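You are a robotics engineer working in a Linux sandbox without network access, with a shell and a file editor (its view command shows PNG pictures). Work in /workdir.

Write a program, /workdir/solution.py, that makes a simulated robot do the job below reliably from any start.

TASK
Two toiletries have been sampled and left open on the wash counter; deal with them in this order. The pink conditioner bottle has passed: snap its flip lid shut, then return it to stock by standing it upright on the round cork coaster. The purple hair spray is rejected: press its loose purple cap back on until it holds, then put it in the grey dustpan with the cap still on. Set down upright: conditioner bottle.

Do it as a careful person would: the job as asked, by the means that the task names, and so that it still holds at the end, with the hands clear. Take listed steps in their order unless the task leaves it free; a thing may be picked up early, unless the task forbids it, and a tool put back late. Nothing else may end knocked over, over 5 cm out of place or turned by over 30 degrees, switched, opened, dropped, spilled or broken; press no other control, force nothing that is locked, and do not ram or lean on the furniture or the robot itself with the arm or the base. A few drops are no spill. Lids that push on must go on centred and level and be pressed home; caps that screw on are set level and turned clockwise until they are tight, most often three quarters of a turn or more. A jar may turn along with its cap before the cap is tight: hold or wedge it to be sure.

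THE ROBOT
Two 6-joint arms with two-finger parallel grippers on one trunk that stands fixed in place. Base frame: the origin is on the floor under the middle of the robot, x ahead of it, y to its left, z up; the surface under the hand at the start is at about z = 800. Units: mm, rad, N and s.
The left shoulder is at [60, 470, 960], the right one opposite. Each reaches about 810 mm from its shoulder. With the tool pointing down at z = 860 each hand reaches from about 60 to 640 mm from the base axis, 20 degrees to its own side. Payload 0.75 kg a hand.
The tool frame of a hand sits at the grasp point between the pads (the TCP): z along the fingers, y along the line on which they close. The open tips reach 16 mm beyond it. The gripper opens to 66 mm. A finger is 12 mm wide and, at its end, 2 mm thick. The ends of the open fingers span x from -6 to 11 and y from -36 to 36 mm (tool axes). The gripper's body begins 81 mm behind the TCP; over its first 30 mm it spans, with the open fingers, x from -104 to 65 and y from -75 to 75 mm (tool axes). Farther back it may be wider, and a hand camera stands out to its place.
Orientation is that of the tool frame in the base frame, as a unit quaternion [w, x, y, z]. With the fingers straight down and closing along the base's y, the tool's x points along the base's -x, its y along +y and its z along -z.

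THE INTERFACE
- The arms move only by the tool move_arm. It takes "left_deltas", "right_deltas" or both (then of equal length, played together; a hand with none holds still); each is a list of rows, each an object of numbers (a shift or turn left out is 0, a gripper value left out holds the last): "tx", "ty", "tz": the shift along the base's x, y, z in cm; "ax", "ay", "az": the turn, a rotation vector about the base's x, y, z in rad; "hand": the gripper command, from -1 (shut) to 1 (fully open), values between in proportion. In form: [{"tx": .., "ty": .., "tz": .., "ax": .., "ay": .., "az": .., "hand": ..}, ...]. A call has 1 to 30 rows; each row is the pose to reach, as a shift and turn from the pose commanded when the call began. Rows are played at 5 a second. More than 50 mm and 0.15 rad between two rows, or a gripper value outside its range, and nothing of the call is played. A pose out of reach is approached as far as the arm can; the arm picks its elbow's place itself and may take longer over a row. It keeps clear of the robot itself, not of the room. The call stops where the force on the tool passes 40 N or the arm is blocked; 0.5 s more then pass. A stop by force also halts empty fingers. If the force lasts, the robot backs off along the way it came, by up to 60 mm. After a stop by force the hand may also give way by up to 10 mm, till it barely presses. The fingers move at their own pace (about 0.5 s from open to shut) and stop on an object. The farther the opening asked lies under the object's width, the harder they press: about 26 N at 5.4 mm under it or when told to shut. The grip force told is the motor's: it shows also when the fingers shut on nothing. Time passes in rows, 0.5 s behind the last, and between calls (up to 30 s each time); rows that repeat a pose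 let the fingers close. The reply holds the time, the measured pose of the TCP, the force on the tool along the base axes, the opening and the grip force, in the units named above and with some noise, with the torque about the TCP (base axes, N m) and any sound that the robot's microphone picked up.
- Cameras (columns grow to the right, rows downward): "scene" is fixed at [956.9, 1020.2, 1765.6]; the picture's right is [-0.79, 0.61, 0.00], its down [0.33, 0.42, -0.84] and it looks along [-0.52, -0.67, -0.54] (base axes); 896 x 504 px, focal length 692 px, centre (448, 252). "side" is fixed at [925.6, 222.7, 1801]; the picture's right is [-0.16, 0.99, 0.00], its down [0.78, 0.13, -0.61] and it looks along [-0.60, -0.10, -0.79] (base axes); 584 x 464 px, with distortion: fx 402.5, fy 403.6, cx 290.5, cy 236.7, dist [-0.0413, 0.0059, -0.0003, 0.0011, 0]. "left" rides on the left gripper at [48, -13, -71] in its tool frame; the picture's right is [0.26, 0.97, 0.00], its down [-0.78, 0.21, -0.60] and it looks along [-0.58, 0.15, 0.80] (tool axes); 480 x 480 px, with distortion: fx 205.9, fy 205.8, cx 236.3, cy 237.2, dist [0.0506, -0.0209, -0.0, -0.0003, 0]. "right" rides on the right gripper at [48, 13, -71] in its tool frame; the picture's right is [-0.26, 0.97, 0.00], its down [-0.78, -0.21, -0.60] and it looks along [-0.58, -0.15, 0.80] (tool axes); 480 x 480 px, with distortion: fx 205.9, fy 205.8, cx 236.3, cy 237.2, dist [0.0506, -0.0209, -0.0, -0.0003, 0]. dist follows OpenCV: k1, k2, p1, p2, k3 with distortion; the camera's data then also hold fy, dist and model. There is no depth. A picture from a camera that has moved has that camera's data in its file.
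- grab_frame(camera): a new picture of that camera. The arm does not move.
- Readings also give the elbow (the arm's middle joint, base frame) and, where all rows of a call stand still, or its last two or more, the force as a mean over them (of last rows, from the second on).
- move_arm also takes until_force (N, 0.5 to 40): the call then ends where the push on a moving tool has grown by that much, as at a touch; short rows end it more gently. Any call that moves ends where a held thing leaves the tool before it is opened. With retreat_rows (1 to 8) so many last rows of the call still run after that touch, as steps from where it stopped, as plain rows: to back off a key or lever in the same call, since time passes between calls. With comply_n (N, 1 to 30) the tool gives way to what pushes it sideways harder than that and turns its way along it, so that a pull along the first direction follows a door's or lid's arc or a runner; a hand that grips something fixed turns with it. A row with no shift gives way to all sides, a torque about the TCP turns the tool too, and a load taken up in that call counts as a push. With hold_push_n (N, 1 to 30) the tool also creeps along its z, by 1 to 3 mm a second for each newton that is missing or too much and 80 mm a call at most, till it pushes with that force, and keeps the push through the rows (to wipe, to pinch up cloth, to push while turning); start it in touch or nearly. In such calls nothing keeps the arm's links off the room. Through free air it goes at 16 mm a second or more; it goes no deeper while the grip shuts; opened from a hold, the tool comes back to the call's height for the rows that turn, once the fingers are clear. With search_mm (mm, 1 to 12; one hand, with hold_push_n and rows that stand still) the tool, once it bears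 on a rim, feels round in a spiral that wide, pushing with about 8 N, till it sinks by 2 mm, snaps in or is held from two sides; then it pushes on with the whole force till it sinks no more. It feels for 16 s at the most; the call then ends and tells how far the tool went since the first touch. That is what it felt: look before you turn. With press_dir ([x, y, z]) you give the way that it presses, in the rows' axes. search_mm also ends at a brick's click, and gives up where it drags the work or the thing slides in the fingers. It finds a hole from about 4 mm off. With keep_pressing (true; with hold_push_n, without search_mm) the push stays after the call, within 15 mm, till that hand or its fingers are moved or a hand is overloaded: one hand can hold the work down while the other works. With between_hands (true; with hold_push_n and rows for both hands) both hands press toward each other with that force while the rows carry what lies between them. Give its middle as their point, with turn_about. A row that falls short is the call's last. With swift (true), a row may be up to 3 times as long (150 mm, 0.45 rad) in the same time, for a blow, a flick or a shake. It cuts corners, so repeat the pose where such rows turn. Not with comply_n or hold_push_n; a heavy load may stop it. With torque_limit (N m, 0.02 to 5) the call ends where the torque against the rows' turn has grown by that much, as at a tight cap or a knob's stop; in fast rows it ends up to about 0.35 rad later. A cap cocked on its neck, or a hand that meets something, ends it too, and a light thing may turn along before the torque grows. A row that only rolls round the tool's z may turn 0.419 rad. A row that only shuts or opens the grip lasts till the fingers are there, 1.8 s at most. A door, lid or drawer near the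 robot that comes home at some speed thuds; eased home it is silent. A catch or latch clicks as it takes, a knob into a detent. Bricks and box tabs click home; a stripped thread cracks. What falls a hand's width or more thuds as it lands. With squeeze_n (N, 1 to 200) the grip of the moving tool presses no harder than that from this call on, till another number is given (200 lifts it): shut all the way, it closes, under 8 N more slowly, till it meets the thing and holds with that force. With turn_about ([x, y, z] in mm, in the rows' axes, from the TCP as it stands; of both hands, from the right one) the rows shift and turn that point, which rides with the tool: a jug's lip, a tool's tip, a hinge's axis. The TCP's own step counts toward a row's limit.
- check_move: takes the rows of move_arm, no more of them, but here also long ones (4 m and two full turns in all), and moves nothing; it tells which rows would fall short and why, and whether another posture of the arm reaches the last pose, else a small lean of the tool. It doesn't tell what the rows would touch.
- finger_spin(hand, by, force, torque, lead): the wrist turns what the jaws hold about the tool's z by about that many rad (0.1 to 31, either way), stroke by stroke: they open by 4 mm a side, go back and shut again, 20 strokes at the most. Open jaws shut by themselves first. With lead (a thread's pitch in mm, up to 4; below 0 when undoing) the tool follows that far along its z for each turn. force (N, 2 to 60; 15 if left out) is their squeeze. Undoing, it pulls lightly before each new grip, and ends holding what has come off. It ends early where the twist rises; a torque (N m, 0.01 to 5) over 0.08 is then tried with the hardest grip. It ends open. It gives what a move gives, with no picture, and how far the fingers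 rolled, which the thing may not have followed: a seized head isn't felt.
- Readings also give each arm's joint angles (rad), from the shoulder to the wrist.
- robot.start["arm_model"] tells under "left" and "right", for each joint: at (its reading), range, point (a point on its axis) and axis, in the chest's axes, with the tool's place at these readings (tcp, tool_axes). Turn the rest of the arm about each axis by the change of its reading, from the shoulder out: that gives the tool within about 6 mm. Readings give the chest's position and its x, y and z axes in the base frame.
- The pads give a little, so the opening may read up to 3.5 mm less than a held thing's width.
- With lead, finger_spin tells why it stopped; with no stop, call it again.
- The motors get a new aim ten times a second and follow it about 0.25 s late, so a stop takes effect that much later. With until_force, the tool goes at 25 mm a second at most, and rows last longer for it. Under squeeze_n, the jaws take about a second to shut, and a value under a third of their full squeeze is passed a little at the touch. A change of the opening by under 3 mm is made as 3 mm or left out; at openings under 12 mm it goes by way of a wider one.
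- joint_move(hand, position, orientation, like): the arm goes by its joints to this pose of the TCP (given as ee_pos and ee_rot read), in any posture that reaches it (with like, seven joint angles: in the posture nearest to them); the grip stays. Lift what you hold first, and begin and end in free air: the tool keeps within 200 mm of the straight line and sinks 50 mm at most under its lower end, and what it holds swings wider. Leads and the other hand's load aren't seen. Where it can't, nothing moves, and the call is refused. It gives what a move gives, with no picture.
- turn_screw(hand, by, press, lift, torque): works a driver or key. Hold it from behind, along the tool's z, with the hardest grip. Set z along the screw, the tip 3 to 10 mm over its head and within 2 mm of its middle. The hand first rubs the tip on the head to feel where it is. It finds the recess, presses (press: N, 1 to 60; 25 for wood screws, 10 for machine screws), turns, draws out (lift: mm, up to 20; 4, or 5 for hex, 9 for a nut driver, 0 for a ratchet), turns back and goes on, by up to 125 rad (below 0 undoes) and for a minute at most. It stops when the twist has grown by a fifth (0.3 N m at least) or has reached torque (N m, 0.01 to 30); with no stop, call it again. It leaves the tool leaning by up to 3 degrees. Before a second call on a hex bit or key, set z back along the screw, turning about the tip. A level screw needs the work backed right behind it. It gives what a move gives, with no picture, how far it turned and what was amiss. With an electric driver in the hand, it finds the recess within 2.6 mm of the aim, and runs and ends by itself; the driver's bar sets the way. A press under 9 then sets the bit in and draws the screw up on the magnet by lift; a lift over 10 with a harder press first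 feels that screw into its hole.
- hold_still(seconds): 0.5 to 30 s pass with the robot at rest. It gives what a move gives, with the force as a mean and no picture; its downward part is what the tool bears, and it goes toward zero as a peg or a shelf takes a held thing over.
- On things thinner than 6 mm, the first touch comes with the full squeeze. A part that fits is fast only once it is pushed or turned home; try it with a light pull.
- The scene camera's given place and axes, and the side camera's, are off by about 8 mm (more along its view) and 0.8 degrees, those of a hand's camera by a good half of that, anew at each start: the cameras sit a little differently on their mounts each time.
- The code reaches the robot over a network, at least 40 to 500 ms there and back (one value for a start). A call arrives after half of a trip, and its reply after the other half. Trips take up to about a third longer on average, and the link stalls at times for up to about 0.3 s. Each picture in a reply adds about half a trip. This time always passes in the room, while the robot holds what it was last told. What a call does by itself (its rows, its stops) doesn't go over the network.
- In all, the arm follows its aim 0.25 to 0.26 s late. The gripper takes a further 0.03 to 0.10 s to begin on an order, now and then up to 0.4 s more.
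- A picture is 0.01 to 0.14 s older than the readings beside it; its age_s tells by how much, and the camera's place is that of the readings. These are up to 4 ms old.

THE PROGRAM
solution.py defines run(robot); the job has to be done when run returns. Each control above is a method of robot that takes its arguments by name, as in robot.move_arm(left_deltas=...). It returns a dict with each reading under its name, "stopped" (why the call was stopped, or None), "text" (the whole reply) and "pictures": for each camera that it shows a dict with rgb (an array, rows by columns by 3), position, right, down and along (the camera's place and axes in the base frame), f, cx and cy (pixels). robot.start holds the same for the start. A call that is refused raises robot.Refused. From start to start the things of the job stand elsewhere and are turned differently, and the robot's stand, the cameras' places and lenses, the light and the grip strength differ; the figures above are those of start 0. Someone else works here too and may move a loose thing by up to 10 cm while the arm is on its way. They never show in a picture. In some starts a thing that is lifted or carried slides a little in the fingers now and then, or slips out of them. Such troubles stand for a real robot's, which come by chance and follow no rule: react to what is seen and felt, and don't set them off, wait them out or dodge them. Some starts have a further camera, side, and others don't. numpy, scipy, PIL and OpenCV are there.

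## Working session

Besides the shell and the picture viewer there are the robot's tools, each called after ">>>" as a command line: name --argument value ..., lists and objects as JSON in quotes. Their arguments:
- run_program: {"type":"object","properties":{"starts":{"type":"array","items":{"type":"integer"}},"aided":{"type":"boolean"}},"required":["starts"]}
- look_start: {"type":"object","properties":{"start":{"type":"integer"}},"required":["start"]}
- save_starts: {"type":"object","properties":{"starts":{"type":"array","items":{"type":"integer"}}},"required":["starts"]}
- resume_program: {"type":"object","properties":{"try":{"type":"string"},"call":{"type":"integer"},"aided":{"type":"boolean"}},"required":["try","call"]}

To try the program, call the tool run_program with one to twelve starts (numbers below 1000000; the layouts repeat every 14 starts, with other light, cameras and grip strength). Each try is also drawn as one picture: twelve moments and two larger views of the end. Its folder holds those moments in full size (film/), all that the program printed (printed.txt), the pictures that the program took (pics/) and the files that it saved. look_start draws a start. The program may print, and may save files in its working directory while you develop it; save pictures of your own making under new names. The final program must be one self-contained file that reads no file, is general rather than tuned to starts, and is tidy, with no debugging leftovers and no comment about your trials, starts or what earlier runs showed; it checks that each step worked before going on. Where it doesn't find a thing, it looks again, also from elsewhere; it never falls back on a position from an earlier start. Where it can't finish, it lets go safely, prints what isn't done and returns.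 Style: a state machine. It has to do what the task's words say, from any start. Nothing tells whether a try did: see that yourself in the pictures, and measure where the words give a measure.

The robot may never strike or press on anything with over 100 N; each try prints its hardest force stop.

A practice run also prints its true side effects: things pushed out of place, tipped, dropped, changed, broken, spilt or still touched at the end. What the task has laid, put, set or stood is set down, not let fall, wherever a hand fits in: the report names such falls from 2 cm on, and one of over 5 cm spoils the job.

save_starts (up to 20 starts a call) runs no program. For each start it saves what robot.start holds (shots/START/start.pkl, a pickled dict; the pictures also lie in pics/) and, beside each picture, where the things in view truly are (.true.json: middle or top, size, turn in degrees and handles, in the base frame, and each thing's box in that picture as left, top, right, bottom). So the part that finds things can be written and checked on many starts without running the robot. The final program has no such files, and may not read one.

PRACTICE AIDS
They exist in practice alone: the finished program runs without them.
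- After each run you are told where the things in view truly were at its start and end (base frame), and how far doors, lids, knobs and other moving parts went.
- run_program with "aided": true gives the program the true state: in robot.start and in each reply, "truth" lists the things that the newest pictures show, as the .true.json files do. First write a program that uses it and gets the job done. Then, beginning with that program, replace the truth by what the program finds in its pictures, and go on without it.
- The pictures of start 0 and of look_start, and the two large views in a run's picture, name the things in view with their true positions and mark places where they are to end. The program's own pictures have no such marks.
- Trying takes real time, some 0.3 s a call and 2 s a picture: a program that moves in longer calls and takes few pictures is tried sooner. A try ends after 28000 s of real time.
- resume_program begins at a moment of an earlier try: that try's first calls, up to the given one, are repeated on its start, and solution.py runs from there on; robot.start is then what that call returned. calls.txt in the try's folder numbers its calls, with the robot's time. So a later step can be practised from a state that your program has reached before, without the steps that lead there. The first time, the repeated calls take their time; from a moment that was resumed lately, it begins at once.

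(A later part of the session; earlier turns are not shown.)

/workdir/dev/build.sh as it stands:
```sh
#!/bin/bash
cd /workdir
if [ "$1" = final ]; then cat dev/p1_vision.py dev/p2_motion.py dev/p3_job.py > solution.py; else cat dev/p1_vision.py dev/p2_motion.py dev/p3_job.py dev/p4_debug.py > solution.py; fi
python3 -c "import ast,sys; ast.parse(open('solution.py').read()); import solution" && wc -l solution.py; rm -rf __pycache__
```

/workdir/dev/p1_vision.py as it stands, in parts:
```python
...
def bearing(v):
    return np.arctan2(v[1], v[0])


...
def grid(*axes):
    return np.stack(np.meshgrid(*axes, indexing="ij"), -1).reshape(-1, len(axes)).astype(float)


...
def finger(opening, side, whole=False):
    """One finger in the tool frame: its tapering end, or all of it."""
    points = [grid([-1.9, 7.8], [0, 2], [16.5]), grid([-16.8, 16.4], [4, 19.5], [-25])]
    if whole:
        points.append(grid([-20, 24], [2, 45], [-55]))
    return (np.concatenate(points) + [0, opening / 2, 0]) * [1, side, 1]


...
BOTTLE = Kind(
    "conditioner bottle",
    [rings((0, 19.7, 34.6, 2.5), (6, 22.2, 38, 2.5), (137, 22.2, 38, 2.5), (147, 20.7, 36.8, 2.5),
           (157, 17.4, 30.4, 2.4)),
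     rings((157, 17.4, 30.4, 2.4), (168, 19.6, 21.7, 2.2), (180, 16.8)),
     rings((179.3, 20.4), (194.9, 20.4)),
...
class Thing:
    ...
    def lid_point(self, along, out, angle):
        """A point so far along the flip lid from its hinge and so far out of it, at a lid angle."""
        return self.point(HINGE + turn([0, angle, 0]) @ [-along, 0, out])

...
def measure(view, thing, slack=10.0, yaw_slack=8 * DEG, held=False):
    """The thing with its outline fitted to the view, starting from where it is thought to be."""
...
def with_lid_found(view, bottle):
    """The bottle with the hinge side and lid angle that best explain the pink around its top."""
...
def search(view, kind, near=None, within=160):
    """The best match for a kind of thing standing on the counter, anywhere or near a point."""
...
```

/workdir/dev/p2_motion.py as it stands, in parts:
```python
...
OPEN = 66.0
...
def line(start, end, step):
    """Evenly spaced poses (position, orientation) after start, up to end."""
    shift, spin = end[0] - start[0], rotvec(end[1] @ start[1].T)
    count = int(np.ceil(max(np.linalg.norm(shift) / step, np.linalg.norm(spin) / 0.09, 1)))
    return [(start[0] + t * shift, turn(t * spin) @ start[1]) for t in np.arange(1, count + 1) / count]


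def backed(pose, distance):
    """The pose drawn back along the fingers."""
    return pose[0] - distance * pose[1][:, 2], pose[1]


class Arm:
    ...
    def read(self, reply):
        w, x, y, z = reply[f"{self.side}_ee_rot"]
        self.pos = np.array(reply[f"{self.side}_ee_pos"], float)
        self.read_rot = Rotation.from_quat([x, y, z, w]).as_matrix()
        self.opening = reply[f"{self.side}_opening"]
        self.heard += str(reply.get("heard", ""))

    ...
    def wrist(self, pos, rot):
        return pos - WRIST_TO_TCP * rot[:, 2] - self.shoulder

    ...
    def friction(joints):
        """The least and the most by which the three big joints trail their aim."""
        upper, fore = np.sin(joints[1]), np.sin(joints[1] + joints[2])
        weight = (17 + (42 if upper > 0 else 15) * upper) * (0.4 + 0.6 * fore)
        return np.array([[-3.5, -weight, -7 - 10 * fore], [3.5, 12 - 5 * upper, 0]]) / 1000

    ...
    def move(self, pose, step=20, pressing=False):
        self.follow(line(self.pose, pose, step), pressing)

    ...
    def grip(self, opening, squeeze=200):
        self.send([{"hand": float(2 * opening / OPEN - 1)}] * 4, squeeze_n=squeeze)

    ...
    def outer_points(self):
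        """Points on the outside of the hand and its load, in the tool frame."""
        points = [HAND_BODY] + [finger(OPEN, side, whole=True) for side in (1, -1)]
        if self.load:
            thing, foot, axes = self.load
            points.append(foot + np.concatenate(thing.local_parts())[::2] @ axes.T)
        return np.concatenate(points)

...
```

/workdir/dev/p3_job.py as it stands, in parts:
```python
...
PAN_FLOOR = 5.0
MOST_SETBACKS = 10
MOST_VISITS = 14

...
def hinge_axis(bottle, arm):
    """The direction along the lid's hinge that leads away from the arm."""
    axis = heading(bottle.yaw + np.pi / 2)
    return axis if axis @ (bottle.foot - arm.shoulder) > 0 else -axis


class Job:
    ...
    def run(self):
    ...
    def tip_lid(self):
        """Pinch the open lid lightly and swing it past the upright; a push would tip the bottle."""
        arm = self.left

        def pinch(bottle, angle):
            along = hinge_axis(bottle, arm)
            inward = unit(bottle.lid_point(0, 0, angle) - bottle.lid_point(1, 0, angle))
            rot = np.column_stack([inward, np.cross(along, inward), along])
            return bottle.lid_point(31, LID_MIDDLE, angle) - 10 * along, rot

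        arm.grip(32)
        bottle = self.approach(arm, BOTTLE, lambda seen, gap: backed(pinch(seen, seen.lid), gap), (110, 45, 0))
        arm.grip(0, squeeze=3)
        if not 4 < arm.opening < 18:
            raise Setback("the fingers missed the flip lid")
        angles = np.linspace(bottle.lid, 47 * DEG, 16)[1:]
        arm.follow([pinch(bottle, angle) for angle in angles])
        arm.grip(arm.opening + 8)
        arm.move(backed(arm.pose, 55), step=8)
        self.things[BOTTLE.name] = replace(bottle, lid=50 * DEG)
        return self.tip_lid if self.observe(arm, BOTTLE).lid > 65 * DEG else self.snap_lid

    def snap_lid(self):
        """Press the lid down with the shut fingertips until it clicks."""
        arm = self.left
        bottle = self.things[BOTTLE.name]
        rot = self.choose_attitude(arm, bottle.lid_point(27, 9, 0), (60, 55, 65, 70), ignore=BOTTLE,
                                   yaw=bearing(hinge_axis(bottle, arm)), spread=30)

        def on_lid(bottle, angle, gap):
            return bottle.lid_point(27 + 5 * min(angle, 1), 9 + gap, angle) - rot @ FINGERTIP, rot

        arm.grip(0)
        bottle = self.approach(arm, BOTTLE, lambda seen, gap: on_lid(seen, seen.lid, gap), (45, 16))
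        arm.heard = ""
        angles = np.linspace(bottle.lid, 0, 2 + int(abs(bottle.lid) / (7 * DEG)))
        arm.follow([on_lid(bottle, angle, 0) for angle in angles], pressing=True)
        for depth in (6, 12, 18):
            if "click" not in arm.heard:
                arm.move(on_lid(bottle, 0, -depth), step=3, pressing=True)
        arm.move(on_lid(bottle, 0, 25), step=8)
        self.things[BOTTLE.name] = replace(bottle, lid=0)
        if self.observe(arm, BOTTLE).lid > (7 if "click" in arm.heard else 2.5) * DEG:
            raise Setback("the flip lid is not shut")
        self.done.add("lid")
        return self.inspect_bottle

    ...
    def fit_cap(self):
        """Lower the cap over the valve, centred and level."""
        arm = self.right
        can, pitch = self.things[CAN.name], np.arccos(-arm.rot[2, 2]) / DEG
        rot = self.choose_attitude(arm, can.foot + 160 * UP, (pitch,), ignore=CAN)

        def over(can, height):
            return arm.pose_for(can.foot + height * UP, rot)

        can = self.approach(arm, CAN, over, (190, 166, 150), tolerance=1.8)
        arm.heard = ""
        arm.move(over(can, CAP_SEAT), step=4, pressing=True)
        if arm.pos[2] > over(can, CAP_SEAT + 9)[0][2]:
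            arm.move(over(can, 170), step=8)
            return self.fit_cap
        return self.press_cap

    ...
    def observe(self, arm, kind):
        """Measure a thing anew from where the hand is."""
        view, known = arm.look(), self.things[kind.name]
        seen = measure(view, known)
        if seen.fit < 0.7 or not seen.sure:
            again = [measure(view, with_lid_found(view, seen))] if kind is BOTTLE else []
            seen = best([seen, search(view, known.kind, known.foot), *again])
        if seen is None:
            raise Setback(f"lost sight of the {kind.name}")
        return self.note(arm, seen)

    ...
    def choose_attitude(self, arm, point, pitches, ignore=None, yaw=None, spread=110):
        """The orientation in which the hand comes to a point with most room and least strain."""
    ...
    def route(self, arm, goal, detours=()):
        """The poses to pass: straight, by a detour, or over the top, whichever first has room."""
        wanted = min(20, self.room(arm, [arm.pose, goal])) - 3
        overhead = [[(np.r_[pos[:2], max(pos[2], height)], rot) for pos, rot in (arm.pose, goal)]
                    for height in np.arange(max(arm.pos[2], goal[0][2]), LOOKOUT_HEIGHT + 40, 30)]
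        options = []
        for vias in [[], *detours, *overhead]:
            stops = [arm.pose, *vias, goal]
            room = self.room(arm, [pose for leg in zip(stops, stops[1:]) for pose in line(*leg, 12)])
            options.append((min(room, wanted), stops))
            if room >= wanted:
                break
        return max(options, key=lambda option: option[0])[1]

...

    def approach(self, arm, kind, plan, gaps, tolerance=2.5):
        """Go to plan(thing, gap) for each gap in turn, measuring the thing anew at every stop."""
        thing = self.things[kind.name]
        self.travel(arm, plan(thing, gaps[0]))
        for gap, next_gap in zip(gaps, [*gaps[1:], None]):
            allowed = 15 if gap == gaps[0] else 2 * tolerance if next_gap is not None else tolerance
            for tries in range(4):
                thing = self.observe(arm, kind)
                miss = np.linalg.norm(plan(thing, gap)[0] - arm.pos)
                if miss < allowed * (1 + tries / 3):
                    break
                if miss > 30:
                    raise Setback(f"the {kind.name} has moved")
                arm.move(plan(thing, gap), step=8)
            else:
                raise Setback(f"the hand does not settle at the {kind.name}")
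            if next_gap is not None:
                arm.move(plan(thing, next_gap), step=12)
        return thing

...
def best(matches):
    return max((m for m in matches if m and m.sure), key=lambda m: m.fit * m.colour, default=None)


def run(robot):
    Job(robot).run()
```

```bash
cd /workdir && python3 - <<'E'
import re
def sub(f,a,b,n=1):
    s=open(f).read(); assert a in s,(f,a); open(f,'w').write(s.replace(a,b) if n==0 else s.replace(a,b,n))
P2,P3='dev/p2_motion.py','dev/p3_job.py'
sub(P2,'''        return np.array([[-3.5, -weight, -7 - 10 * fore], [3.5, 12 - 5 * upper, 0]]) / 1000''',
'''        elbow = (9 + 10 * fore) * (1 + max(upper, 0))
        return np.array([[-3.5, -weight, -elbow], [3.5, 12 - 5 * upper, 0]]) / 1000''')
sub(P2,"[finger(OPEN, side, whole=True) for side in (1, -1)]\n        if self.load","[finger(self.opening, side, whole=True) for side in (1, -1)]\n        if self.load")
sub(P3,'''        arm.grip(32)
        bottle = self.approach(arm, BOTTLE, lambda seen, gap: backed(pinch(seen, seen.lid), gap), (110, 45, 0))
''','''        def before_lid(bottle, gap):
            pos, rot = backed(pinch(bottle, bottle.lid), gap)
            return pos + 0.4 * max(gap - 45, 0) * rot[:, 0], rot

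        arm.grip(32)
        bottle = self.approach(arm, BOTTLE, before_lid, (115, 45, 0))
''')
sub(P3,'''        rot = self.choose_attitude(arm, bottle.lid_point(27, 9, 0), (60, 55, 65, 70), ignore=BOTTLE,
                                   yaw=bearing(hinge_axis(bottle, arm)), spread=30)
''','''        arm.grip(0)
        rot = self.choose_attitude(arm, bottle.lid_point(32, 25, bottle.lid), (62, 70, 78), ignore=BOTTLE,
                                   yaw=bearing(hinge_axis(bottle, arm)), spread=20)
''')
sub(P3,'''        arm.grip(0)
        bottle = self.approach(arm, BOTTLE, lambda seen, gap: on_lid(seen, seen.lid, gap), (45, 16))
''','''        bottle = self.approach(arm, BOTTLE, lambda seen, gap: backed(on_lid(seen, seen.lid, 14), gap), (70, 0))
''')
sub(P3,"        arm.move(on_lid(bottle, 0, 25), step=8)\n","        arm.move(on_lid(bottle, 0, 12), step=8)\n        arm.move(backed(arm.pose, 30))\n")
sub(P3,'''        if seen.fit < 0.7 or not seen.sure:
            again = [measure(view, with_lid_found(view, seen))] if kind is BOTTLE else []
            seen = best([seen, search(view, known.kind, known.foot), *again])
''','''        if seen.fit < 0.7 or not seen.sure:
            around = [measure(view, replace(known, foot=known.foot + offset)) for offset in AROUND]
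            seen = best([seen, *around, search(view, known.kind, known.foot)])
            seen = seen and best([seen, measure(view, with_lid_found(view, seen) if kind is BOTTLE else seen)])
''')
sub(P3,"MOST_SETBACKS = 10\n","AROUND = np.r_[grid([-11, 11], [-11, 11], [-11, 11]), 22 * np.eye(3), -22 * np.eye(3)]\nMOST_SETBACKS = 10\n")
sub(P3,'''            room = self.room(arm, [pose for leg in zip(stops, stops[1:]) for pose in line(*leg, 12)])
''','''            if any(np.linalg.norm(arm.wrist(*via)) > 590 for via in vias):
                continue
            room = self.room(arm, [pose for leg in zip(stops, stops[1:]) for pose in line(*leg, 12)])
''')
sub(P3,"gaps, tolerance=2.5)","gaps, tolerance=3.5)")
sub(P3,"(190, 166, 150), tolerance=1.8)","(190, 166, 150), tolerance=2)")
sub(P3,"if miss > 30:","if miss > (45 if gap == gaps[0] else 20):")
sub('dev/p4_debug.py',"def run(robot):\n    global _P","MOST_SETBACKS = 3\ndef run(robot):\n    global _P")
E
dev/build.sh
```

```text
1228 solution.py
```

>>> run_program --starts '[0]' --aided true

```text
start 0: the program ran to its end; ended at 295 s after 255 calls; force stops 1, the hardest at 40 N; side effects: none; picture: runs/013_start0/film.png
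truly, at the start (base frame, mm): conditioner bottle flip lid middle [565.0, 70.0, 1012.0], turned to 120.0 degrees (shut 0.0, open 150.0); conditioner bottle middle [530.0, 70.0, 897.0], turned -90.0 degrees; coaster middle [350.0, 120.0, 803.0], turned -90.0 degrees; hair spray can middle [437.0, -367.0, 877.0], turned -88.0 degrees; dustpan top [420.0, -70.0, 805.0], turned -90.0 degrees; lid middle [340.0, -280.0, 821.0], turned -90.0 degrees; dustpan middle [420.0, -32.0, 832.0], turned -90.0 degrees
truly, at the end (base frame, mm): conditioner bottle flip lid middle [359.0, 110.0, 1006.0], turned to -0.0 degrees (shut 0.0, open 150.0); conditioner bottle middle [360.0, 110.0, 903.0], turned -94.0 degrees; coaster middle [351.0, 119.0, 803.0], turned -90.0 degrees; hair spray can middle [384.0, -303.0, 824.0], turned -133.0 degrees; dustpan top [420.0, -70.0, 805.0], turned -90.0 degrees; lid middle [310.0, -292.0, 824.0], turned -65.0 degrees
truly, parts that move: conditioner bottle flip lid turns from 0 (shut) to 150 (open) degrees: 120 at the start, -0 to 120.3 on the way, -0 at the end; top left vanity drawer slides from 0 (shut) to 465 (open) mm: 0 at the start, 0 to 0 on the way, 0 at the end; second left vanity drawer slides from 0 (shut) to 465 (open) mm: 0 at the start, 0 to 0 on the way, 0 at the end
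 0.40 in hand [16.  -0.3 16.9] d [ 0.4 -0.   1.1] true [ 434. -368.  986.] err [-0.3  8.8  4.9] tilt 5
   244 see hair spray [ 434.2 -357.3  803.2] yaw 0 lid 0.0 lean [2.  3.7] fit 0.75 col 1.00 true [ 437. -367.  877.] err [-2.8  9.7  3.2] tilt 0
   245 r move [ -2.2   2.  -17. ] to [ 432.3 -357.2  975.7] yaw -5 pitch 41 err [-2.7  0.1 -0.7] [-0.2  0.5 -0. ] F [1.1, 0.5, 5.9] op 45.6 t 277.4
   246 held purple cap [ 431.7 -357.6  951.9] yaw -20 lid 0.0 lean [ 0.9 -2.6] fit 0.81 col 0.47 in hand [17.9 -0.4 15.7] d [ 1.9 -0.  -1.1] true [ 432. -366.  970.] err [-0.3  8.4  3.4] tilt 4
   246 see hair spray [ 434.6 -357.1  802.6] yaw 0 lid 0.0 lean [1.9 3.5] fit 0.78 col 0.96 true [ 437. -367.  877.] err [-2.4  9.9  2.6] tilt 0
   247 r move [3.6 0.2 1. ] to [ 435.9 -357.   976.7] yaw -5 pitch 47 err [ 0.7 -0.2  0.2] [0.2 0.1 0.1] F [2.6, 0.2, 6.0] op 46.2 t 278.7
   248 LOAD? purple cap [ 435.1 -356.7  953.3] yaw -19 lid 0.0 lean [1.9 2.8] fit 0.74 col 0.30 true [ 437. -368.  972.] err [-1.9 11.3  2.8] tilt 3
   248 LOST hair spray [ 434.7 -357.1  802.6] yaw 0 lid 0.0 lean [1.9 3.5] fit 0.78 col 0.97 true [ 437. -367.  877.] err [-2.3  9.9  2.6] tilt 0
setback: the purple cap is not where it was in the fingers
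   249 r move [-100.7   94.7 -123.8] to [ 335.2 -262.3  852.9] yaw -4 pitch 50 err [ 4.5  6.7 17.1] [ 0.7 -2.8  1.2] F [-4.7, -1.4, 27.4] op 44.7 t 283.4
     !! 250 None stopped in row 5 (right hand): the force on the tool passed its limit at 40 N (the readings are from after the stop); the commanded pose is now the measured one
   250 r press [1.7 0.9 0. ] to [ 336.9 -261.4  852.9] yaw -3 pitch 51 err [ 6.2  7.6 38.1] [ 1.  -3.6  1.4] F [-0.3, 2.5, 0.7] op 44.7 t 284.8
setback: the right arm stopped: stopped in row 5 (right hand): the force on the tool passed its limit at 40 N (the readings are from after the stop); the commanded pose is now the measured one
   251 grip (66.0,) {} 65.7
   252 r move [-54.    9.7  49.9] to [ 281.8 -252.2  901.2] yaw -2 pitch 50 err [-0.   6.6  5.4] [1.1 0.1 0.4] F [4.9, 11.1, -7.2] op 65.7 t 288.2
   253 grip (66.0,) {} 65.7
   254 r move [-54.8   3.8  45.4] to [ 226.5 -248.8  946.7] yaw -2 pitch 51 err [-0.9  1.7  0.8] [ 0.8 -0.4 -0.1] F [2.4, -1.2, -10.1] op 65.7 t 291.4
   255 r move [  87.5 -225.1  194.3] to [ 314.  -473.9 1141. ] yaw -73 pitch 1 err [ 4.  -3.9  1. ] [-0.6 -0.2 -0.1] F [-9.3, 1.0, -10.6] op 65.7 t 294.5
Not done: cap the hair spray; put the hair spray in the dustpan
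calls 255 clock 294.5 real 567
```

```bash
cd /workdir && cut -c1-215 runs/013_start0/printed.txt | head -150 | sed 's/conditioner //; s/  */ /g'
```

```text
inspect_bottle
 3 l move [ 122.3 -468.6 -30.5] to [ 406.8 150.4 1101.7] yaw -42 pitch 15 err [ 0.4 -3.7 1.7] [-0.2 -0.1 0.3] F [-12.1, 11.9, -8.7] op 66.0 t 4.9
 mount left [ 1.4 -1.1 -2.3] 0.84
 4 see bottle [532.8 59.1 799.5] yaw 358 lid 113.5 lean [-1.2 2.5] fit 0.77 col 0.87 true [530. 70. 897.] err [ 2.8 -10.9 0. ] tilt 0 yaw 0 lid 120.0
tip_lid
 5 grip (32,) {} 32.1
 6 l move [ 156.9 35.4 -108.8] to [564.2 185. 993.2] yaw -92 pitch 89 err [ 1.9 1.7 -3.7] [ 0.6 -0.6 0.3] F [-18.3, 2.8, 2.0] op 32.1 t 11.0
 7 see bottle [519.3 60.3 784.5] yaw 359 lid 119.3 lean [-2.2 2.2] fit 0.80 col 1.00 true [530. 70. 897.] err [-10.7 -9.7 -15. ] tilt 0 yaw 0 lid 120.0
 8 l move [-20. -0.3 -11.9] to [544.2 184.7 981.3] yaw -92 pitch 90 err [-3.2 -0.1 -0.1] [-0.3 0.3 -0.4] F [19.5, -2.0, -7.7] op 32.1 t 12.9
 9 see bottle [517.4 60.8 785.2] yaw 359 lid 119.1 lean [-2.7 2.2] fit 0.79 col 1.00 true [530. 70. 897.] err [-12.6 -9.2 -14.3] tilt 0 yaw 0 lid 120.0
 10 l move [ 14.9 -71.7 26.4] to [ 559.1 113. 1007.7] yaw -91 pitch 90 err [ 1.2 -1.9 1.1] [-0.5 -0.2 -0.1] F [-18.4, 6.4, 2.6] op 32.1 t 15.3
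 11 see bottle [519.7 58.3 787.7] yaw 358 lid 120.8 lean [-3.6 2.9] fit 0.80 col 1.00 true [530. 70. 897.] err [-10.3 -11.7 -11.8] tilt 0 yaw 0 lid 120.0
 12 l move [ 0.3 -46.8 0.3] to [ 559.4 66.2 1008. ] yaw -92 pitch 90 err [-0.6 -0.8 -0.4] [ 0.1 -0.4 -0.1] F [-20.0, 9.1, 1.3] op 32.1 t 17.0
 13 see bottle [520.2 59.7 787.5] yaw 360 lid 121.2 lean [-2.4 3.7] fit 0.78 col 1.00 true [530. 70. 897.] err [ -9.8 -10.3 -12. ] tilt 0 yaw 0 lid 120.0
 14 l move [ 1.3 5.1 -1.7] to [ 560.7 71.3 1006.3] yaw -89 pitch 90 err [ 0.4 1.5 -1.8] [0.4 0.5 0.4] F [22.4, -9.0, -5.6] op 32.1 t 18.1
 15 see bottle [519.4 60.4 787.6] yaw 360 lid 121.4 lean [-2.1 3.7] fit 0.78 col 1.00 true [530. 70. 897.] err [-10.6 -9.6 -11.9] tilt 0 yaw 0 lid 120.0
 16 grip (0,) {'squeeze': 3} 9.6
 17 l move [-39.8 -1.2 1.3] to [ 520.9 70.9 1009. ] yaw -91 pitch 90 err [-1. 0.5 0.2] [ 0.4 0.6 -0.7] F [14.1, -6.9, -6.9] op 9.6 t 25.4
 18 grip (17.6,) {} 17.7
 19 l move [ 2.4 55.9 1.3] to [ 522.7 126.6 1010.8] yaw -90 pitch 90 err [1.8 0.9 1. ] [-0.4 -0.1 0.6] F [18.5, -6.9, -5.7] op 17.7 t 29.1
 20 see bottle [518.2 60.2 787.5] yaw 361 lid 47.6 lean [-3.8 2.8] fit 0.80 col 0.93 true [530. 70. 897.] err [-11.8 -9.8 -12. ] tilt 0 yaw 1 lid 46.7
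snap_lid
 21 grip (0,) {} 0.0
 23 l move [ 0.7 4.7 59.7] to [ 522.5 132. 1071.4] yaw -79 pitch 63 err [ 1.2 -1.1 4.3] [-0.5 -1.2 -0.2] F [2.3, -1.0, -8.6] op 0.0 t 34.0
 24 see bottle [525.4 63.1 791.6] yaw 359 lid 46.8 lean [-3.5 3. ] fit 0.81 col 1.00 true [530. 70. 897.] err [-4.6 -6.9 -7.9] tilt 0 yaw 1 lid 46.7
 25 l move [ 16.2 -57. -36.2] to [ 538.7 75. 1035.2] yaw -80 pitch 62 err [-0.9 0.1 -2.9] [ 0.3 0.3 -0.4] F [-17.6, 10.2, -1.3] op 0.0 t 36.1
 26 see bottle [525.2 62.9 792.2] yaw 360 lid 47.1 lean [-3.6 3.6] fit 0.81 col 1.00 true [530. 70. 897.] err [-4.8 -7.1 -7.3] tilt 0 yaw 1 lid 46.7
 27 l move [-0.6 0.7 1. ] to [ 538.1 75.7 1036.2] yaw -79 pitch 62 err [-1.4 0.9 -2.6] [0.3 0.7 0.2] F [21.8, -11.1, 1.6] op 0.0 t 37.2
 28 see bottle [525. 63.3 792.6] yaw 360 lid 47.2 lean [-3.5 3.8] fit 0.81 col 1.00 true [530. 70. 897.] err [-5. -6.7 -6.9] tilt 0 yaw 1 lid 46.7
 !! 29 click None
 29 l press [-22.4 -1. -21.6] to [ 515.7 74.7 1014.6] yaw -79 pitch 62 err [-1. -0.6 4.8] [-0.3 -0.2 -0.3] F [18.6, -9.5, 0.3] op 0.0 t 39.8
 30 l move [ 3.5 -1.6 12.4] to [ 519.2 73.1 1027. ] yaw -79 pitch 63 err [ 2.5 -2.2 5.2] [-0.4 -0.8 -0.2] F [0.4, -1.4, -9.1] op 0.0 t 40.8
 31 l move [-4.7 27.9 8.9] to [ 514.5 101. 1035.9] yaw -79 pitch 62 err [ 0.4 1.8 -4.9] [0.3 0.6 0.5] F [17.3, -9.1, -1.6] op 0.0 t 42.0
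 32 see bottle [523.6 64.9 792.3] yaw 359 lid 1.2 lean [-2.6 3.6] fit 0.79 col 1.00 true [530. 70. 897.] err [-6.4 -5.1 -7.2] tilt 0 yaw 1 lid -0.0
inspect_bottle
 33 grip (66.0,) {} 65.7
 34 l move [-117.1 70.8 65. ] to [ 395.6 173.1 1101. ] yaw -43 pitch 15 err [ 0. -3.7 1. ] [-0.6 -0. -0.1] F [-11.3, 10.6, -8.8] op 65.7 t 47.1
 35 see bottle [528.9 59.7 800. ] yaw 179 lid 3.9 lean [-1.7 2.9] fit 0.80 col 0.88 true [530. 70. 897.] err [ -1.1 -10.3 0.5] tilt 0 yaw 1 lid -0.0
 38 l move [-150.5 54.2 -1.4] to [ 245.1 227.3 1099.6] yaw -51 pitch 15 err [-2.2 -0. -0.4] [0.5 0.1 0.1] F [8.6, -9.1, 4.5] op 65.7 t 50.0
 39 see coaster [349.4 107.4 805.3] yaw 0 lid 0.0 lean [-1.7 2.9] fit 0.84 col 1.00 true [350. 120. 803.] err [ -0.6 -12.6 5.3] tilt 0
 44 l move [ 85.8 -154.5 0.9] to [ 330.9 72.8 1100.5] yaw -56 pitch 15 err [-0.2 0.4 0.5] [-0.4 -0.2 -0.2] F [-9.5, 14.2, -9.7] op 65.7 t 53.8
 45 see dustpan [421.6 -59.4 798.9] yaw 88 lid 0.0 lean [1.7 2.8] fit 0.69 col 0.80 true [420. -70. 805.] err [ 1.6 10.6 -1.1] tilt None
take_bottle
 46 l move [ 201.9 96.3 -103.3] to [532.8 169.1 997.2] yaw -90 pitch 54 err [ 2.9 2.9 -1.4] [ 0.6 -0.6 0.6] F [-16.9, 4.6, -0.7] op 65.7 t 57.1
 47 see bottle [523.5 68.3 784.6] yaw 179 lid 2.1 lean [0.9 3.2] fit 0.82 col 1.00 true [530. 70. 897.] err [ -6.5 -1.7 -14.9] tilt 0 yaw 1 lid -0.0
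 48 l move [-11.8 7.6 -13.7] to [521. 176.7 983.5] yaw -92 pitch 55 err [-3.5 1.9 0.3] [ 0.1 0.7 -0.6] F [19.9, -4.8, -2.3] op 65.7 t 59.0
 49 see bottle [521.6 66.5 783.8] yaw 179 lid 0.1 lean [0.2 2.9] fit 0.80 col 1.00 true [530. 70. 897.] err [ -8.4 -3.5 -15.7] tilt 0 yaw 1 lid -0.0
 50 l move [ 4.2 -49.8 -30.6] to [525.2 126.9 952.9] yaw -91 pitch 55 err [ 2. -1. 2.1] [-0.3 -0.4 -0.2] F [-17.2, 7.4, 1.4] op 65.7 t 60.9
 51 see bottle [522.3 63.9 787.5] yaw 175 lid 0.4 lean [-0.3 2.9] fit 0.81 col 1.00 true [530. 70. 897.] err [ -7.7 -6.1 -12. ] tilt 0 yaw 1 lid -0.0
 52 l move [ -2. -65.3 -41. ] to [523.2 61.6 911.9] yaw -95 pitch 55 err [ 0.9 -2.3 0.4] [-0.2 -0.3 0.1] F [-17.4, 10.3, 2.4] op 65.7 t 63.5
 53 see bottle [529.9 48. 797.5] yaw 174 lid -2.0 lean [0.3 4.5] fit 0.53 col 0.91 true [530. 70. 897.] err [ -0.1 -22. -2. ] tilt 0 yaw 1 lid -0.0
 54 l move [ 7.7 -13.3 9.2] to [530.9 48.3 921.1] yaw -96 pitch 55 err [ 1. 0.3 -0.4] [ 0.1 0.1 -0. ] F [-19.2, 10.5, 0.6] op 65.7 t 65.4
 55 see bottle [524.5 62.2 782.1] yaw 171 lid -0.7 lean [0.7 3. ] fit 0.52 col 0.81 true [530. 70. 897.] err [ -5.5 -7.8 -17.4] tilt 0 yaw 1 lid -0.0
setback: the bottle has moved
 56 grip (66.0,) {} 65.7
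 57 l move [ 3.9 58.5 39.4] to [535. 106.5 960.5] yaw -95 pitch 54 err [-1.1 1.8 -1.4] [-0. 0.2 0.5] F [21.3, -9.4, -3.6] op 65.7 t 69.4
inspect_bottle
 58 l move [-138.7 63.7 141.1] to [ 396.3 170.2 1101.6] yaw -43 pitch 16 err [-0.4 -4.2 1.6] [-0.8 -0.2 -0.4] F [1.8, -2.5, -6.4] op 65.7 t 72.8
 59 see bottle [528.9 61.9 794.8] yaw 178 lid 10.6 lean [-1.2 3.5] fit 0.79 col 0.88 true [530. 70. 897.] err [-1.1 -8.1 -4.7] tilt 0 yaw 1 lid -0.0
 60 l move [-154.2 70.1 -4.1] to [ 242.1 240.3 1097.5] yaw -51 pitch 14 err [-1.2 0. -2.5] [0.7 0.6 0.3] F [7.3, -9.2, 4.9] op 65.7 t 75.1
 61 see coaster [346.1 110.1 801.9] yaw 0 lid 0.0 lean [-1.2 3.5] fit 0.84 col 0.99 true [350. 120. 803.] err [-3.9 -9.9 1.9] tilt 0
 64 l move [ 82.6 -158.1 3.9] to [ 324.7 82.2 1101.4] yaw -55 pitch 15 err [-1. 1.3 1.4] [-0.3 -0.3 0.1] F [-7.5, 14.1, -8.9] op 65.7 t 77.6
 65 see dustpan [422.2 -58.2 796.2] yaw 88 lid 0.0 lean [2.1 2.9] fit 0.68 col 0.81 true [420. -70. 805.] err [ 2.2 11.8 -3.8] tilt None
take_bottle
 66 l move [ 212.9 89.4 -107.8] to [537.6 171.6 993.6] yaw -91 pitch 54 err [4.3 3.3 0.2] [ 0.5 -0.5 0.6] F [-17.6, 4.9, -1.2] op 65.7 t 80.8
 67 see bottle [522.5 64.2 783. ] yaw 180 lid -1.4 lean [1. 3.4] fit 0.80 col 1.00 true [530. 70. 897.] err [ -7.5 -5.8 -16.5] tilt 0 yaw 1 lid -0.0
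 68 l move [-19.8 -2.4 -13.7] to [517.8 169.2 979.9] yaw -91 pitch 55 err [-4.4 -1.5 -1.6] [ 0.2 0.6 -1.1] F [20.5, -5.0, -2.9] op 65.7 t 82.8
 69 see bottle [521.6 63.6 783.9] yaw 177 lid 0.4 lean [0.4 2.9] fit 0.79 col 1.00 true [530. 70. 897.] err [ -8.4 -6.4 -15.6] tilt 0 yaw 1 lid -0.0
 70 l move [ 8.1 -44.8 -26.3] to [525.9 124.4 953.6] yaw -92 pitch 55 err [ 1.3 -0.6 2.7] [-0.5 -0.9 0.3] F [-17.1, 7.9, 1.3] op 65.7 t 84.7
 71 see bottle [522.7 63.8 787.1] yaw 175 lid -0.0 lean [-0. 3.] fit 0.79 col 1.00 true [530. 70. 897.] err [ -7.3 -6.2 -12.4] tilt 0 yaw 1 lid -0.0
 72 l move [ -2. -62.2 -42.4] to [523.9 62.2 911.2] yaw -95 pitch 55 err [ 1.2 -1.6 0.1] [-0.4 0.1 -0. ] F [-18.4, 10.1, 1.7] op 65.7 t 87.1
 73 see bottle [523.8 64.2 789.6] yaw 176 lid -0.2 lean [-1.6 3. ] fit 0.69 col 0.80 true [530. 70. 897.] err [-6.2 -5.8 -9.9] tilt 0 yaw 1 lid -0.0
 74 grip (0,) {} 42.9
 75 l move [-0.4 0. 16.2] to [524.2 61.5 926.8] yaw -95 pitch 57 err [-0.4 0. -3.8] [ 0.5 0.1 -0.2] F [2.4, -0.7, -12.3] op 42.9 t 90.7
 76 held bottle [524. 65.3 806.8] yaw 178 lid -1.0 lean [-2.5 2.4] fit 0.68 col 0.74 in hand [103.1 -1.7 61.5] d [ 0.2 -0.7 -2.1] true [530. 70. 913.] err [-6. -4.7 -8.7] tilt 1 yaw 1 lid -0.0
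stand_bottle
 78 marks False {'scene': (array([351.1, 92.8]), np.float64(0.86)), 'side': (array([355.6, 124.2]), np.float64(0.77))}
 79 l move [-49.2 151.2 10.6] to [475. 212.7 937.4] yaw -95 pitch 57 err [-2.4 2.8 -4.5] [0.3 1. 0.2] F [17.6, -5.2, -3.7] op 42.9 t 94.4
 80 LOAD? bottle [474.1 218. 813.1] yaw 172 lid -0.8 lean [-2.3 2.9] fit 0.13 col 0.58 true [483. 207. 899.] err [-8.9 11. 11.6] tilt 1 yaw -2 lid -0.0
setback: the bottle is not where it was in the fingers
 81 l move [ 51.8 -152.4 -0.2] to [526.8 60.3 937.2] yaw -94 pitch 59 err [ 2.7 -0.1 13.5] [-1.3 -0.6 0. ] F [-17.0, 12.0, 6.4] op 42.9 t 97.2
 82 l press [ 2.7 -2.9 -1.5] to [529.5 57.4 935.7] yaw -92 pitch 61 err [ 5.4 -3. 33. ] [-3.2 -0.7 2. ] F [0.1, 4.9, 25.6] op 43.2 t 99.8
 83 l move [ 1.2 -3. 1.6] to [530.7 54.4 937.3] yaw -93 pitch 58 err [ 1.2 -3. 1.6] [-0.6 -0.9 0.3] F [-18.3, 9.9, 4.1] op 43.2 t 100.8
 84 grip (66.0,) {} 66.0
 85 l move [ 2.4 79.1 41.8] to [532.9 134.5 973. ] yaw -95 pitch 56 err [-2.6 3.7 -7.1] [ 1.4 0.9 -0.2] F [20.1, -7.9, -3.2] op 66.0 t 104.6
 86 grip (66.0,) {} 66.0
 87 l move [ 7.6 58.5 44.5] to [ 540.4 193.5 1017.6] yaw -94 pitch 56 err [3. 0.8 5.1] [-0.5 -0.9 0.2] F [1.3, -1.5, -8.2] op 66.0 t 107.8
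inspect_bottle
 88 l move [-139.9 -27.1 77.9] to [ 400.5 166.4 1095.5] yaw -44 pitch 15 err [-2. -3.8 -4.5] [-0.9 0.4 0.1] F [-11.5, 11.8, -7.5] op 66.0 t 111.2
 89 see bottle [536.1 50.2 799.8] yaw 174 lid 3.2 lean [-1.5 3.2] fit 0.82 col 0.91 true [538. 60. 897.] err [-1.9 -9.8 0.3] tilt 0 yaw -4 lid -0.0
 90 l move [-160.4 77.9 3.1] to [ 240.1 244.3 1098.6] yaw -51 pitch 14 err [-0.2 1.1 -1.4] [0.4 0.4 0.2] F [7.9, -8.8, 6.2] op 66.0 t 113.5
 91 see coaster [347.5 109.2 803.5] yaw 0 lid 0.0 lean [-1.5 3.2] fit 0.84 col 1.00 true [350. 120. 803.] err [ -2.5 -10.8 3.5] tilt 0
 94 l move [ 83.8 -163.4 1.5] to [ 323.9 80.9 1100.1] yaw -54 pitch 15 err [-2.1 -1.1 0.1] [ 0. -0.3 0.2] F [-9.0, 13.4, -9.1] op 66.0 t 116.1
 95 see dustpan [420. -59.8 798.1] yaw 88 lid 0.0 lean [1.7 3. ] fit 0.68 col 0.81 true [420. -70. 805.] err [ 0. 10.2 -1.9] tilt None
take_bottle
 96 l move [ 225.4 78.6 -102.4] to [549.3 159.5 997.7] yaw -95 pitch 54 err [ 2.3 3.4 -0.7] [ 0.6 -0.4 0.2] F [-19.1, 5.0, -1.7] op 66.0 t 119.6
 97 see bottle [532.2 56.6 784.8] yaw 175 lid 1.2 lean [0.9 3.1] fit 0.81 col 1.00 true [538. 60. 897.] err [ -5.8 -3.4 -14.7] tilt 0 yaw -4 lid -0.0
 98 l move [-11.2 3.3 -14.5] to [538.1 162.8 983.2] yaw -96 pitch 55 err [-3.4 0.1 -0.2] [-0.1 0.6 -0.8] F [23.0, -6.2, -1.1] op 66.0 t 121.5
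 99 see bottle [530.6 53.9 783.6] yaw 173 lid 0.8 lean [0.5 2.6] fit 0.76 col 1.00 true [538. 60. 897.] err [ -7.4 -6.1 -15.9] tilt 0 yaw -4 lid -0.0
 100 l move [ 2.4 -49.9 -31.4] to [540.5 112.9 951.8] yaw -96 pitch 55 err [ 2.7 -2. 1.2] [-0.2 -0.7 -0. ] F [-19.1, 9.5, 1.0] op 66.0 t 123.4
 101 see bottle [530.8 53.5 787.5] yaw 169 lid 0.2 lean [-0.2 2.6] fit 0.80 col 1.00 true [538. 60. 897.] err [ -7.2 -6.5 -12. ] tilt 0 yaw -4 lid -0.0
 102 l move [ -8.5 -60.6 -39.3] to [532. 52.3 912.5] yaw -100 pitch 55 err [ 1.2 -1.2 1. ] [-0.6 -0.5 0.2] F [-20.8, 11.5, 0.9] op 66.0 t 125.7
 103 see bottle [531.9 55.1 790.6] yaw 172 lid -1.4 lean [-1.9 3. ] fit 0.69 col 0.80 true [538. 60. 897.] err [-6.1 -4.9 -8.9] tilt 0 yaw -4 lid -0.0
 104 l move [-2.6 4.5 3.3] to [529.4 56.8 915.8] yaw -99 pitch 55 err [-2.5 1.7 1.2] [ 0. 0.7 -0.3] F [24.4, -12.0, -4.6] op 66.0 t 127.4
 105 see bottle [532.6 54.6 790.3] yaw 173 lid -0.6 lean [-1.1 3.7] fit 0.71 col 0.81 true [538. 60. 897.] err [-5.4 -5.4 -9.2] tilt 0 yaw -4 lid -0.0
 106 grip (0,) {} 43.2
 107 l move [ 2.6 -0.5 16.5] to [531.6 56.3 932.2] yaw -98 pitch 53 err [ 2.6 -0.5 -3.5] [ 0.6 -0.6 0.5] F [6.0, -3.7, -11.9] op 43.2 t 130.5
 108 held bottle [531.2 55.2 807.8] yaw 173 lid -0.4 lean [-2.5 5.6] fit 0.69 col 0.81 in hand [101.2 5.2 72.2] d [ 0.7 -1.5 -2.6] true [537. 60. 914.] err [-5.8 -4.8 -8.7] tilt 2 yaw -5 lid -0.0
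stand_bottle
 110 marks False {'scene': (array([350.9, 93. ]), np.float64(0.86)), 'side': (array([355.1, 124.8]), np.float64(0.77))}
 111 l move [-60.1 154.6 10.5] to [471.5 210.9 942.7] yaw -101 pitch 55 err [-3.6 2.5 -5.2] [ 0.6 1.3 -0.1] F [18.1, -5.3, -8.7] op 43.2 t 134.2
 112 held bottle [471.1 210.5 817.8] yaw 174 lid 0.5 lean [-2. 2.4] fit 0.70 col 0.84 in hand [102.3 5.2 71.5] d [ 1.2 -0. -0.7] true [477. 212. 926.] err [ -5.9 -1.5 -10.7] tilt 1 yaw -4 lid -0
 114 marks False {'scene': (array([350.9, 93. ]), np.float64(0.86)), 'side': (array([355.1, 124.8]), np.float64(0.77))}
 115 l move [-87.9 1.5 4. ] to [383.6 212.4 946.7] yaw -100 pitch 55 err [-1.6 0.7 -1.8] [ 0.1 0.7 -0.4] F [16.0, -2.0, -7.7] op 43.2 t 136.9
 116 held bottle [383.1 212.4 822.3] yaw 174 lid 2.6 lean [-2.2 3.6] fit 0.66 col 0.87 in hand [103.3 6. 69.1] d [ 0.9 0.8 -2.4] true [390. 212. 930.] err [ -6.9 0.4 -10.2] tilt 1 yaw -4 lid -0
 118 marks False {'scene': (array([350.9, 93. ]), np.float64(0.86)), 'side': (array([355.1, 124.8]), np.float64(0.77))}
 119 l move [ -34.8 -106.1 4.1] to [348.8 106.3 950.8] yaw -100 pitch 56 err [ 0.9 -2.9 2.9] [-0.3 -1. -0.5] F [-10.8, 8.2, -0.7] op 43.2 t 139.7
 120 held bottle [349.5 105.4 823. ] yaw 175 lid 1.5 lean [-0.4 3.1] fit 0.67 col 0.87 in hand [105. 4. 72.8] d [ 1.7 -1.9 3.8] true [356. 106. 930.] err [-6.5 -0.6 -9.5] tilt 2 yaw -4 lid -0.0
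 122 marks False {'scene': (array([350.9, 93. ]), np.float64(0.86)), 'side': (array([355.1, 124.8]), np.float64(0.77))}
 123 l press [ -4.6 4. -23.1] to [344.2 110.3 927.7] yaw -99 pitch 56 err [-2.5 0.2 -2.7] [-0. 0.9 0.3] F [1.0, -0.5, 3.0] op 42.9 t 142.2
 124 l press [ 3.4 -1.7 -2.3] to [347.6 108.6 925.4] yaw -98 pitch 56 err [ 0.9 -1.5 2. ] [-0.1 0.1 0.5] F [-11.3, 7.5, 1.0] op 42.9 t 143.4
 125 l press [-0.3 -0.6 -0.9] to [347.3 108. 924.5] yaw -98 pitch 57 err [ 0.6 -2.1 8.1] [-1. 0.2 1.1] F [0.3, -1.2, 10.9] op 42.9 t 144.8
 126 l move [ 1.4 -1. 0.9] to [348.7 107. 925.4] yaw -98 pitch 56 err [ 1.4 -1. 0.9] [-0.4 -0.2 0.7] F [-10.6, 6.6, -1.2] op 42.9 t 145.8
 127 grip (66.0,) {} 66.0
 128 l move [ 7.7 73.8 52.2] to [357.5 179.8 978.9] yaw -98 pitch 56 err [-2.3 -0.1 1.9] [-0.4 0.4 0.1] F [10.2, -6.0, -4.7] op 66.0 t 149.5
inspect_bottle
 129 l move [-113.1 56. 123.2] to [ 244.4 235.8 1102.1] yaw -52 pitch 15 err [ 0.8 -3.4 2.1] [ 0.2 -0. -0.7] F [-4.3, 7.9, -8.5] op 66.0 t 152.8
 130 see bottle [359. 96.6 806.9] yaw 170 lid 6.2 lean [-1. 2.1] fit 0.73 col 0.88 true [357. 107. 903.] err [ 2. -10.4 1.4] tilt 0 yaw -3 lid -0.0
 131 l move [-2.7 6.9 -1.6] to [ 241.7 242.7 1100.5] yaw -50 pitch 15 err [0.2 0.5 0.5] [ 0.1 -0.3 0.5] F [6.4, -9.3, 5.1] op 66.0 t 154.2
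 132 see coaster [355.6 110.3 801.8] yaw 0 lid 0.0 lean [-1. 2.1] fit 0.85 col 0.99 true [350. 120. 803.] err [ 5.6 -9.7 1.8] tilt 0
 135 l move [ 82.3 -162.1 1.5] to [ 324. 80.6 1102. ] yaw -57 pitch 15 err [-0.5 -0.2 2. ] [-0.3 0.1 -0.1] F [-8.9, 13.3, -8.9] op 66.0 t 156.8
 136 see dustpan [426.2 -56.6 795.7] yaw 87 lid 0.0 lean [2.5 2.1] fit 0.71 col 0.95 true [420. -70. 805.] err [ 6.2 13.4 -4.3] tilt None
take_bottle
 137 l move [ 51.9 124.9 -101.5] to [ 375.9 205.5 1000.5] yaw -100 pitch 54 err [-1. 3.9 -5. ] [ 0.8 0.7 -0.1] F [-2.4, -0.6, 4.6] op 66.0 t 160.3
 138 see bottle [347.1 107. 789.5] yaw 164 lid -1.9 lean [0.8 1.6] fit 0.81 col 1.00 true [357. 107. 903.] err [ -9.9 0. -16. ] tilt 0 yaw -3 lid -0.0
 139 l move [-10. -40.3 -41.6] to [365.9 165.2 958.9] yaw -105 pitch 55 err [ 2.3 -1. 2.4] [-0.6 -0.6 -0.1] F [-9.7, 5.5, 1.8] op 66.0 t 162.8
 140 see bottle [346.3 107.4 794.2] yaw 164 lid -3.3 lean [-1.4 1.1] fit 0.78 col 0.98 true [357. 107. 903.] err [-10.7 0.4 -11.3] tilt 0 yaw -3 lid -0.0
 141 l move [-17.8 -58.7 -38.9] to [348.1 106.5 920. ] yaw -106 pitch 55 err [ 1.8 -0.9 1.8] [-0.3 0.1 -0.1] F [-9.6, 7.5, 2.7] op 66.0 t 165.1
 142 see bottle [347.6 106.2 795.1] yaw 171 lid 1.6 lean [-2.3 2.7] fit 0.65 col 0.85 true [357. 107. 903.] err [ -9.4 -0.8 -10.4] tilt 0 yaw -3 lid -0.0
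 143 grip (0,) {} 44.4
 144 l move [ 1.7 -0.9 17.3] to [350.4 104.6 937.1] yaw -106 pitch 56 err [ 1.7 -0.9 -2.7] [ 0.4 -0.5 0.1] F [1.4, -0.2, -13.7] op 44.4 t 168.7
 145 held bottle [349.8 105.7 812.9] yaw 173 lid 1.9 lean [-3.2 4.4] fit 0.61 col 0.82 in hand [105.1 4.2 66. ] d [ 0.7 2.6 -2.1] true [358. 107. 920.] err [-8.2 -1.3 -9.6] tilt 1 yaw -3 lid -0.0
stand_bottle
 147 marks False {'scene': (array([351.7, 92.4]), np.float64(0.66)), 'side': None}
 148 l press [ 4.9 4.9 -13.7] to [355.3 109.5 923.4] yaw -107 pitch 57 err [-0.8 0.3 -1.6] [0.5 0.2 0. ] F [-9.8, 3.6, -0.7] op 44.4 t 170.8
 149 l press [-2.5 1.1 -4.1] to [352.8 110.6 919.3] yaw -107 pitch 58 err [-3.3 1.4 1.3] [0.1 0.9 0.3] F [-0.8, 0.0, 7.8] op 44.4 t 172.0
 150 l press [ 2.6 -2.5 -0.3] to [355.4 108.1 919. ] yaw -107 pitch 58 err [-0.7 -1.1 8. ] [-0.6 0.7 0.5] F [-11.3, 7.9, 8.6] op 44.4 t 173.3
 151 l move [-1.8 -1.3 0.8] to [353.6 106.8 919.8] yaw -107 pitch 58 err [-1.8 -1.3 0.8] [-0.4 0.3 -0.2] F [4.4, -1.7, -11.7] op 44.4 t 174.3
 152 grip (66.0,) {} 66.0
 153 l move [23.1 71.9 50.5] to [377.2 178.4 975. ] yaw -106 pitch 58 err [ 0.8 -1.2 2.9] [-0.2 -0.4 0.6] F [1.2, -1.8, -8.1] op 66.0 t 178.1
```

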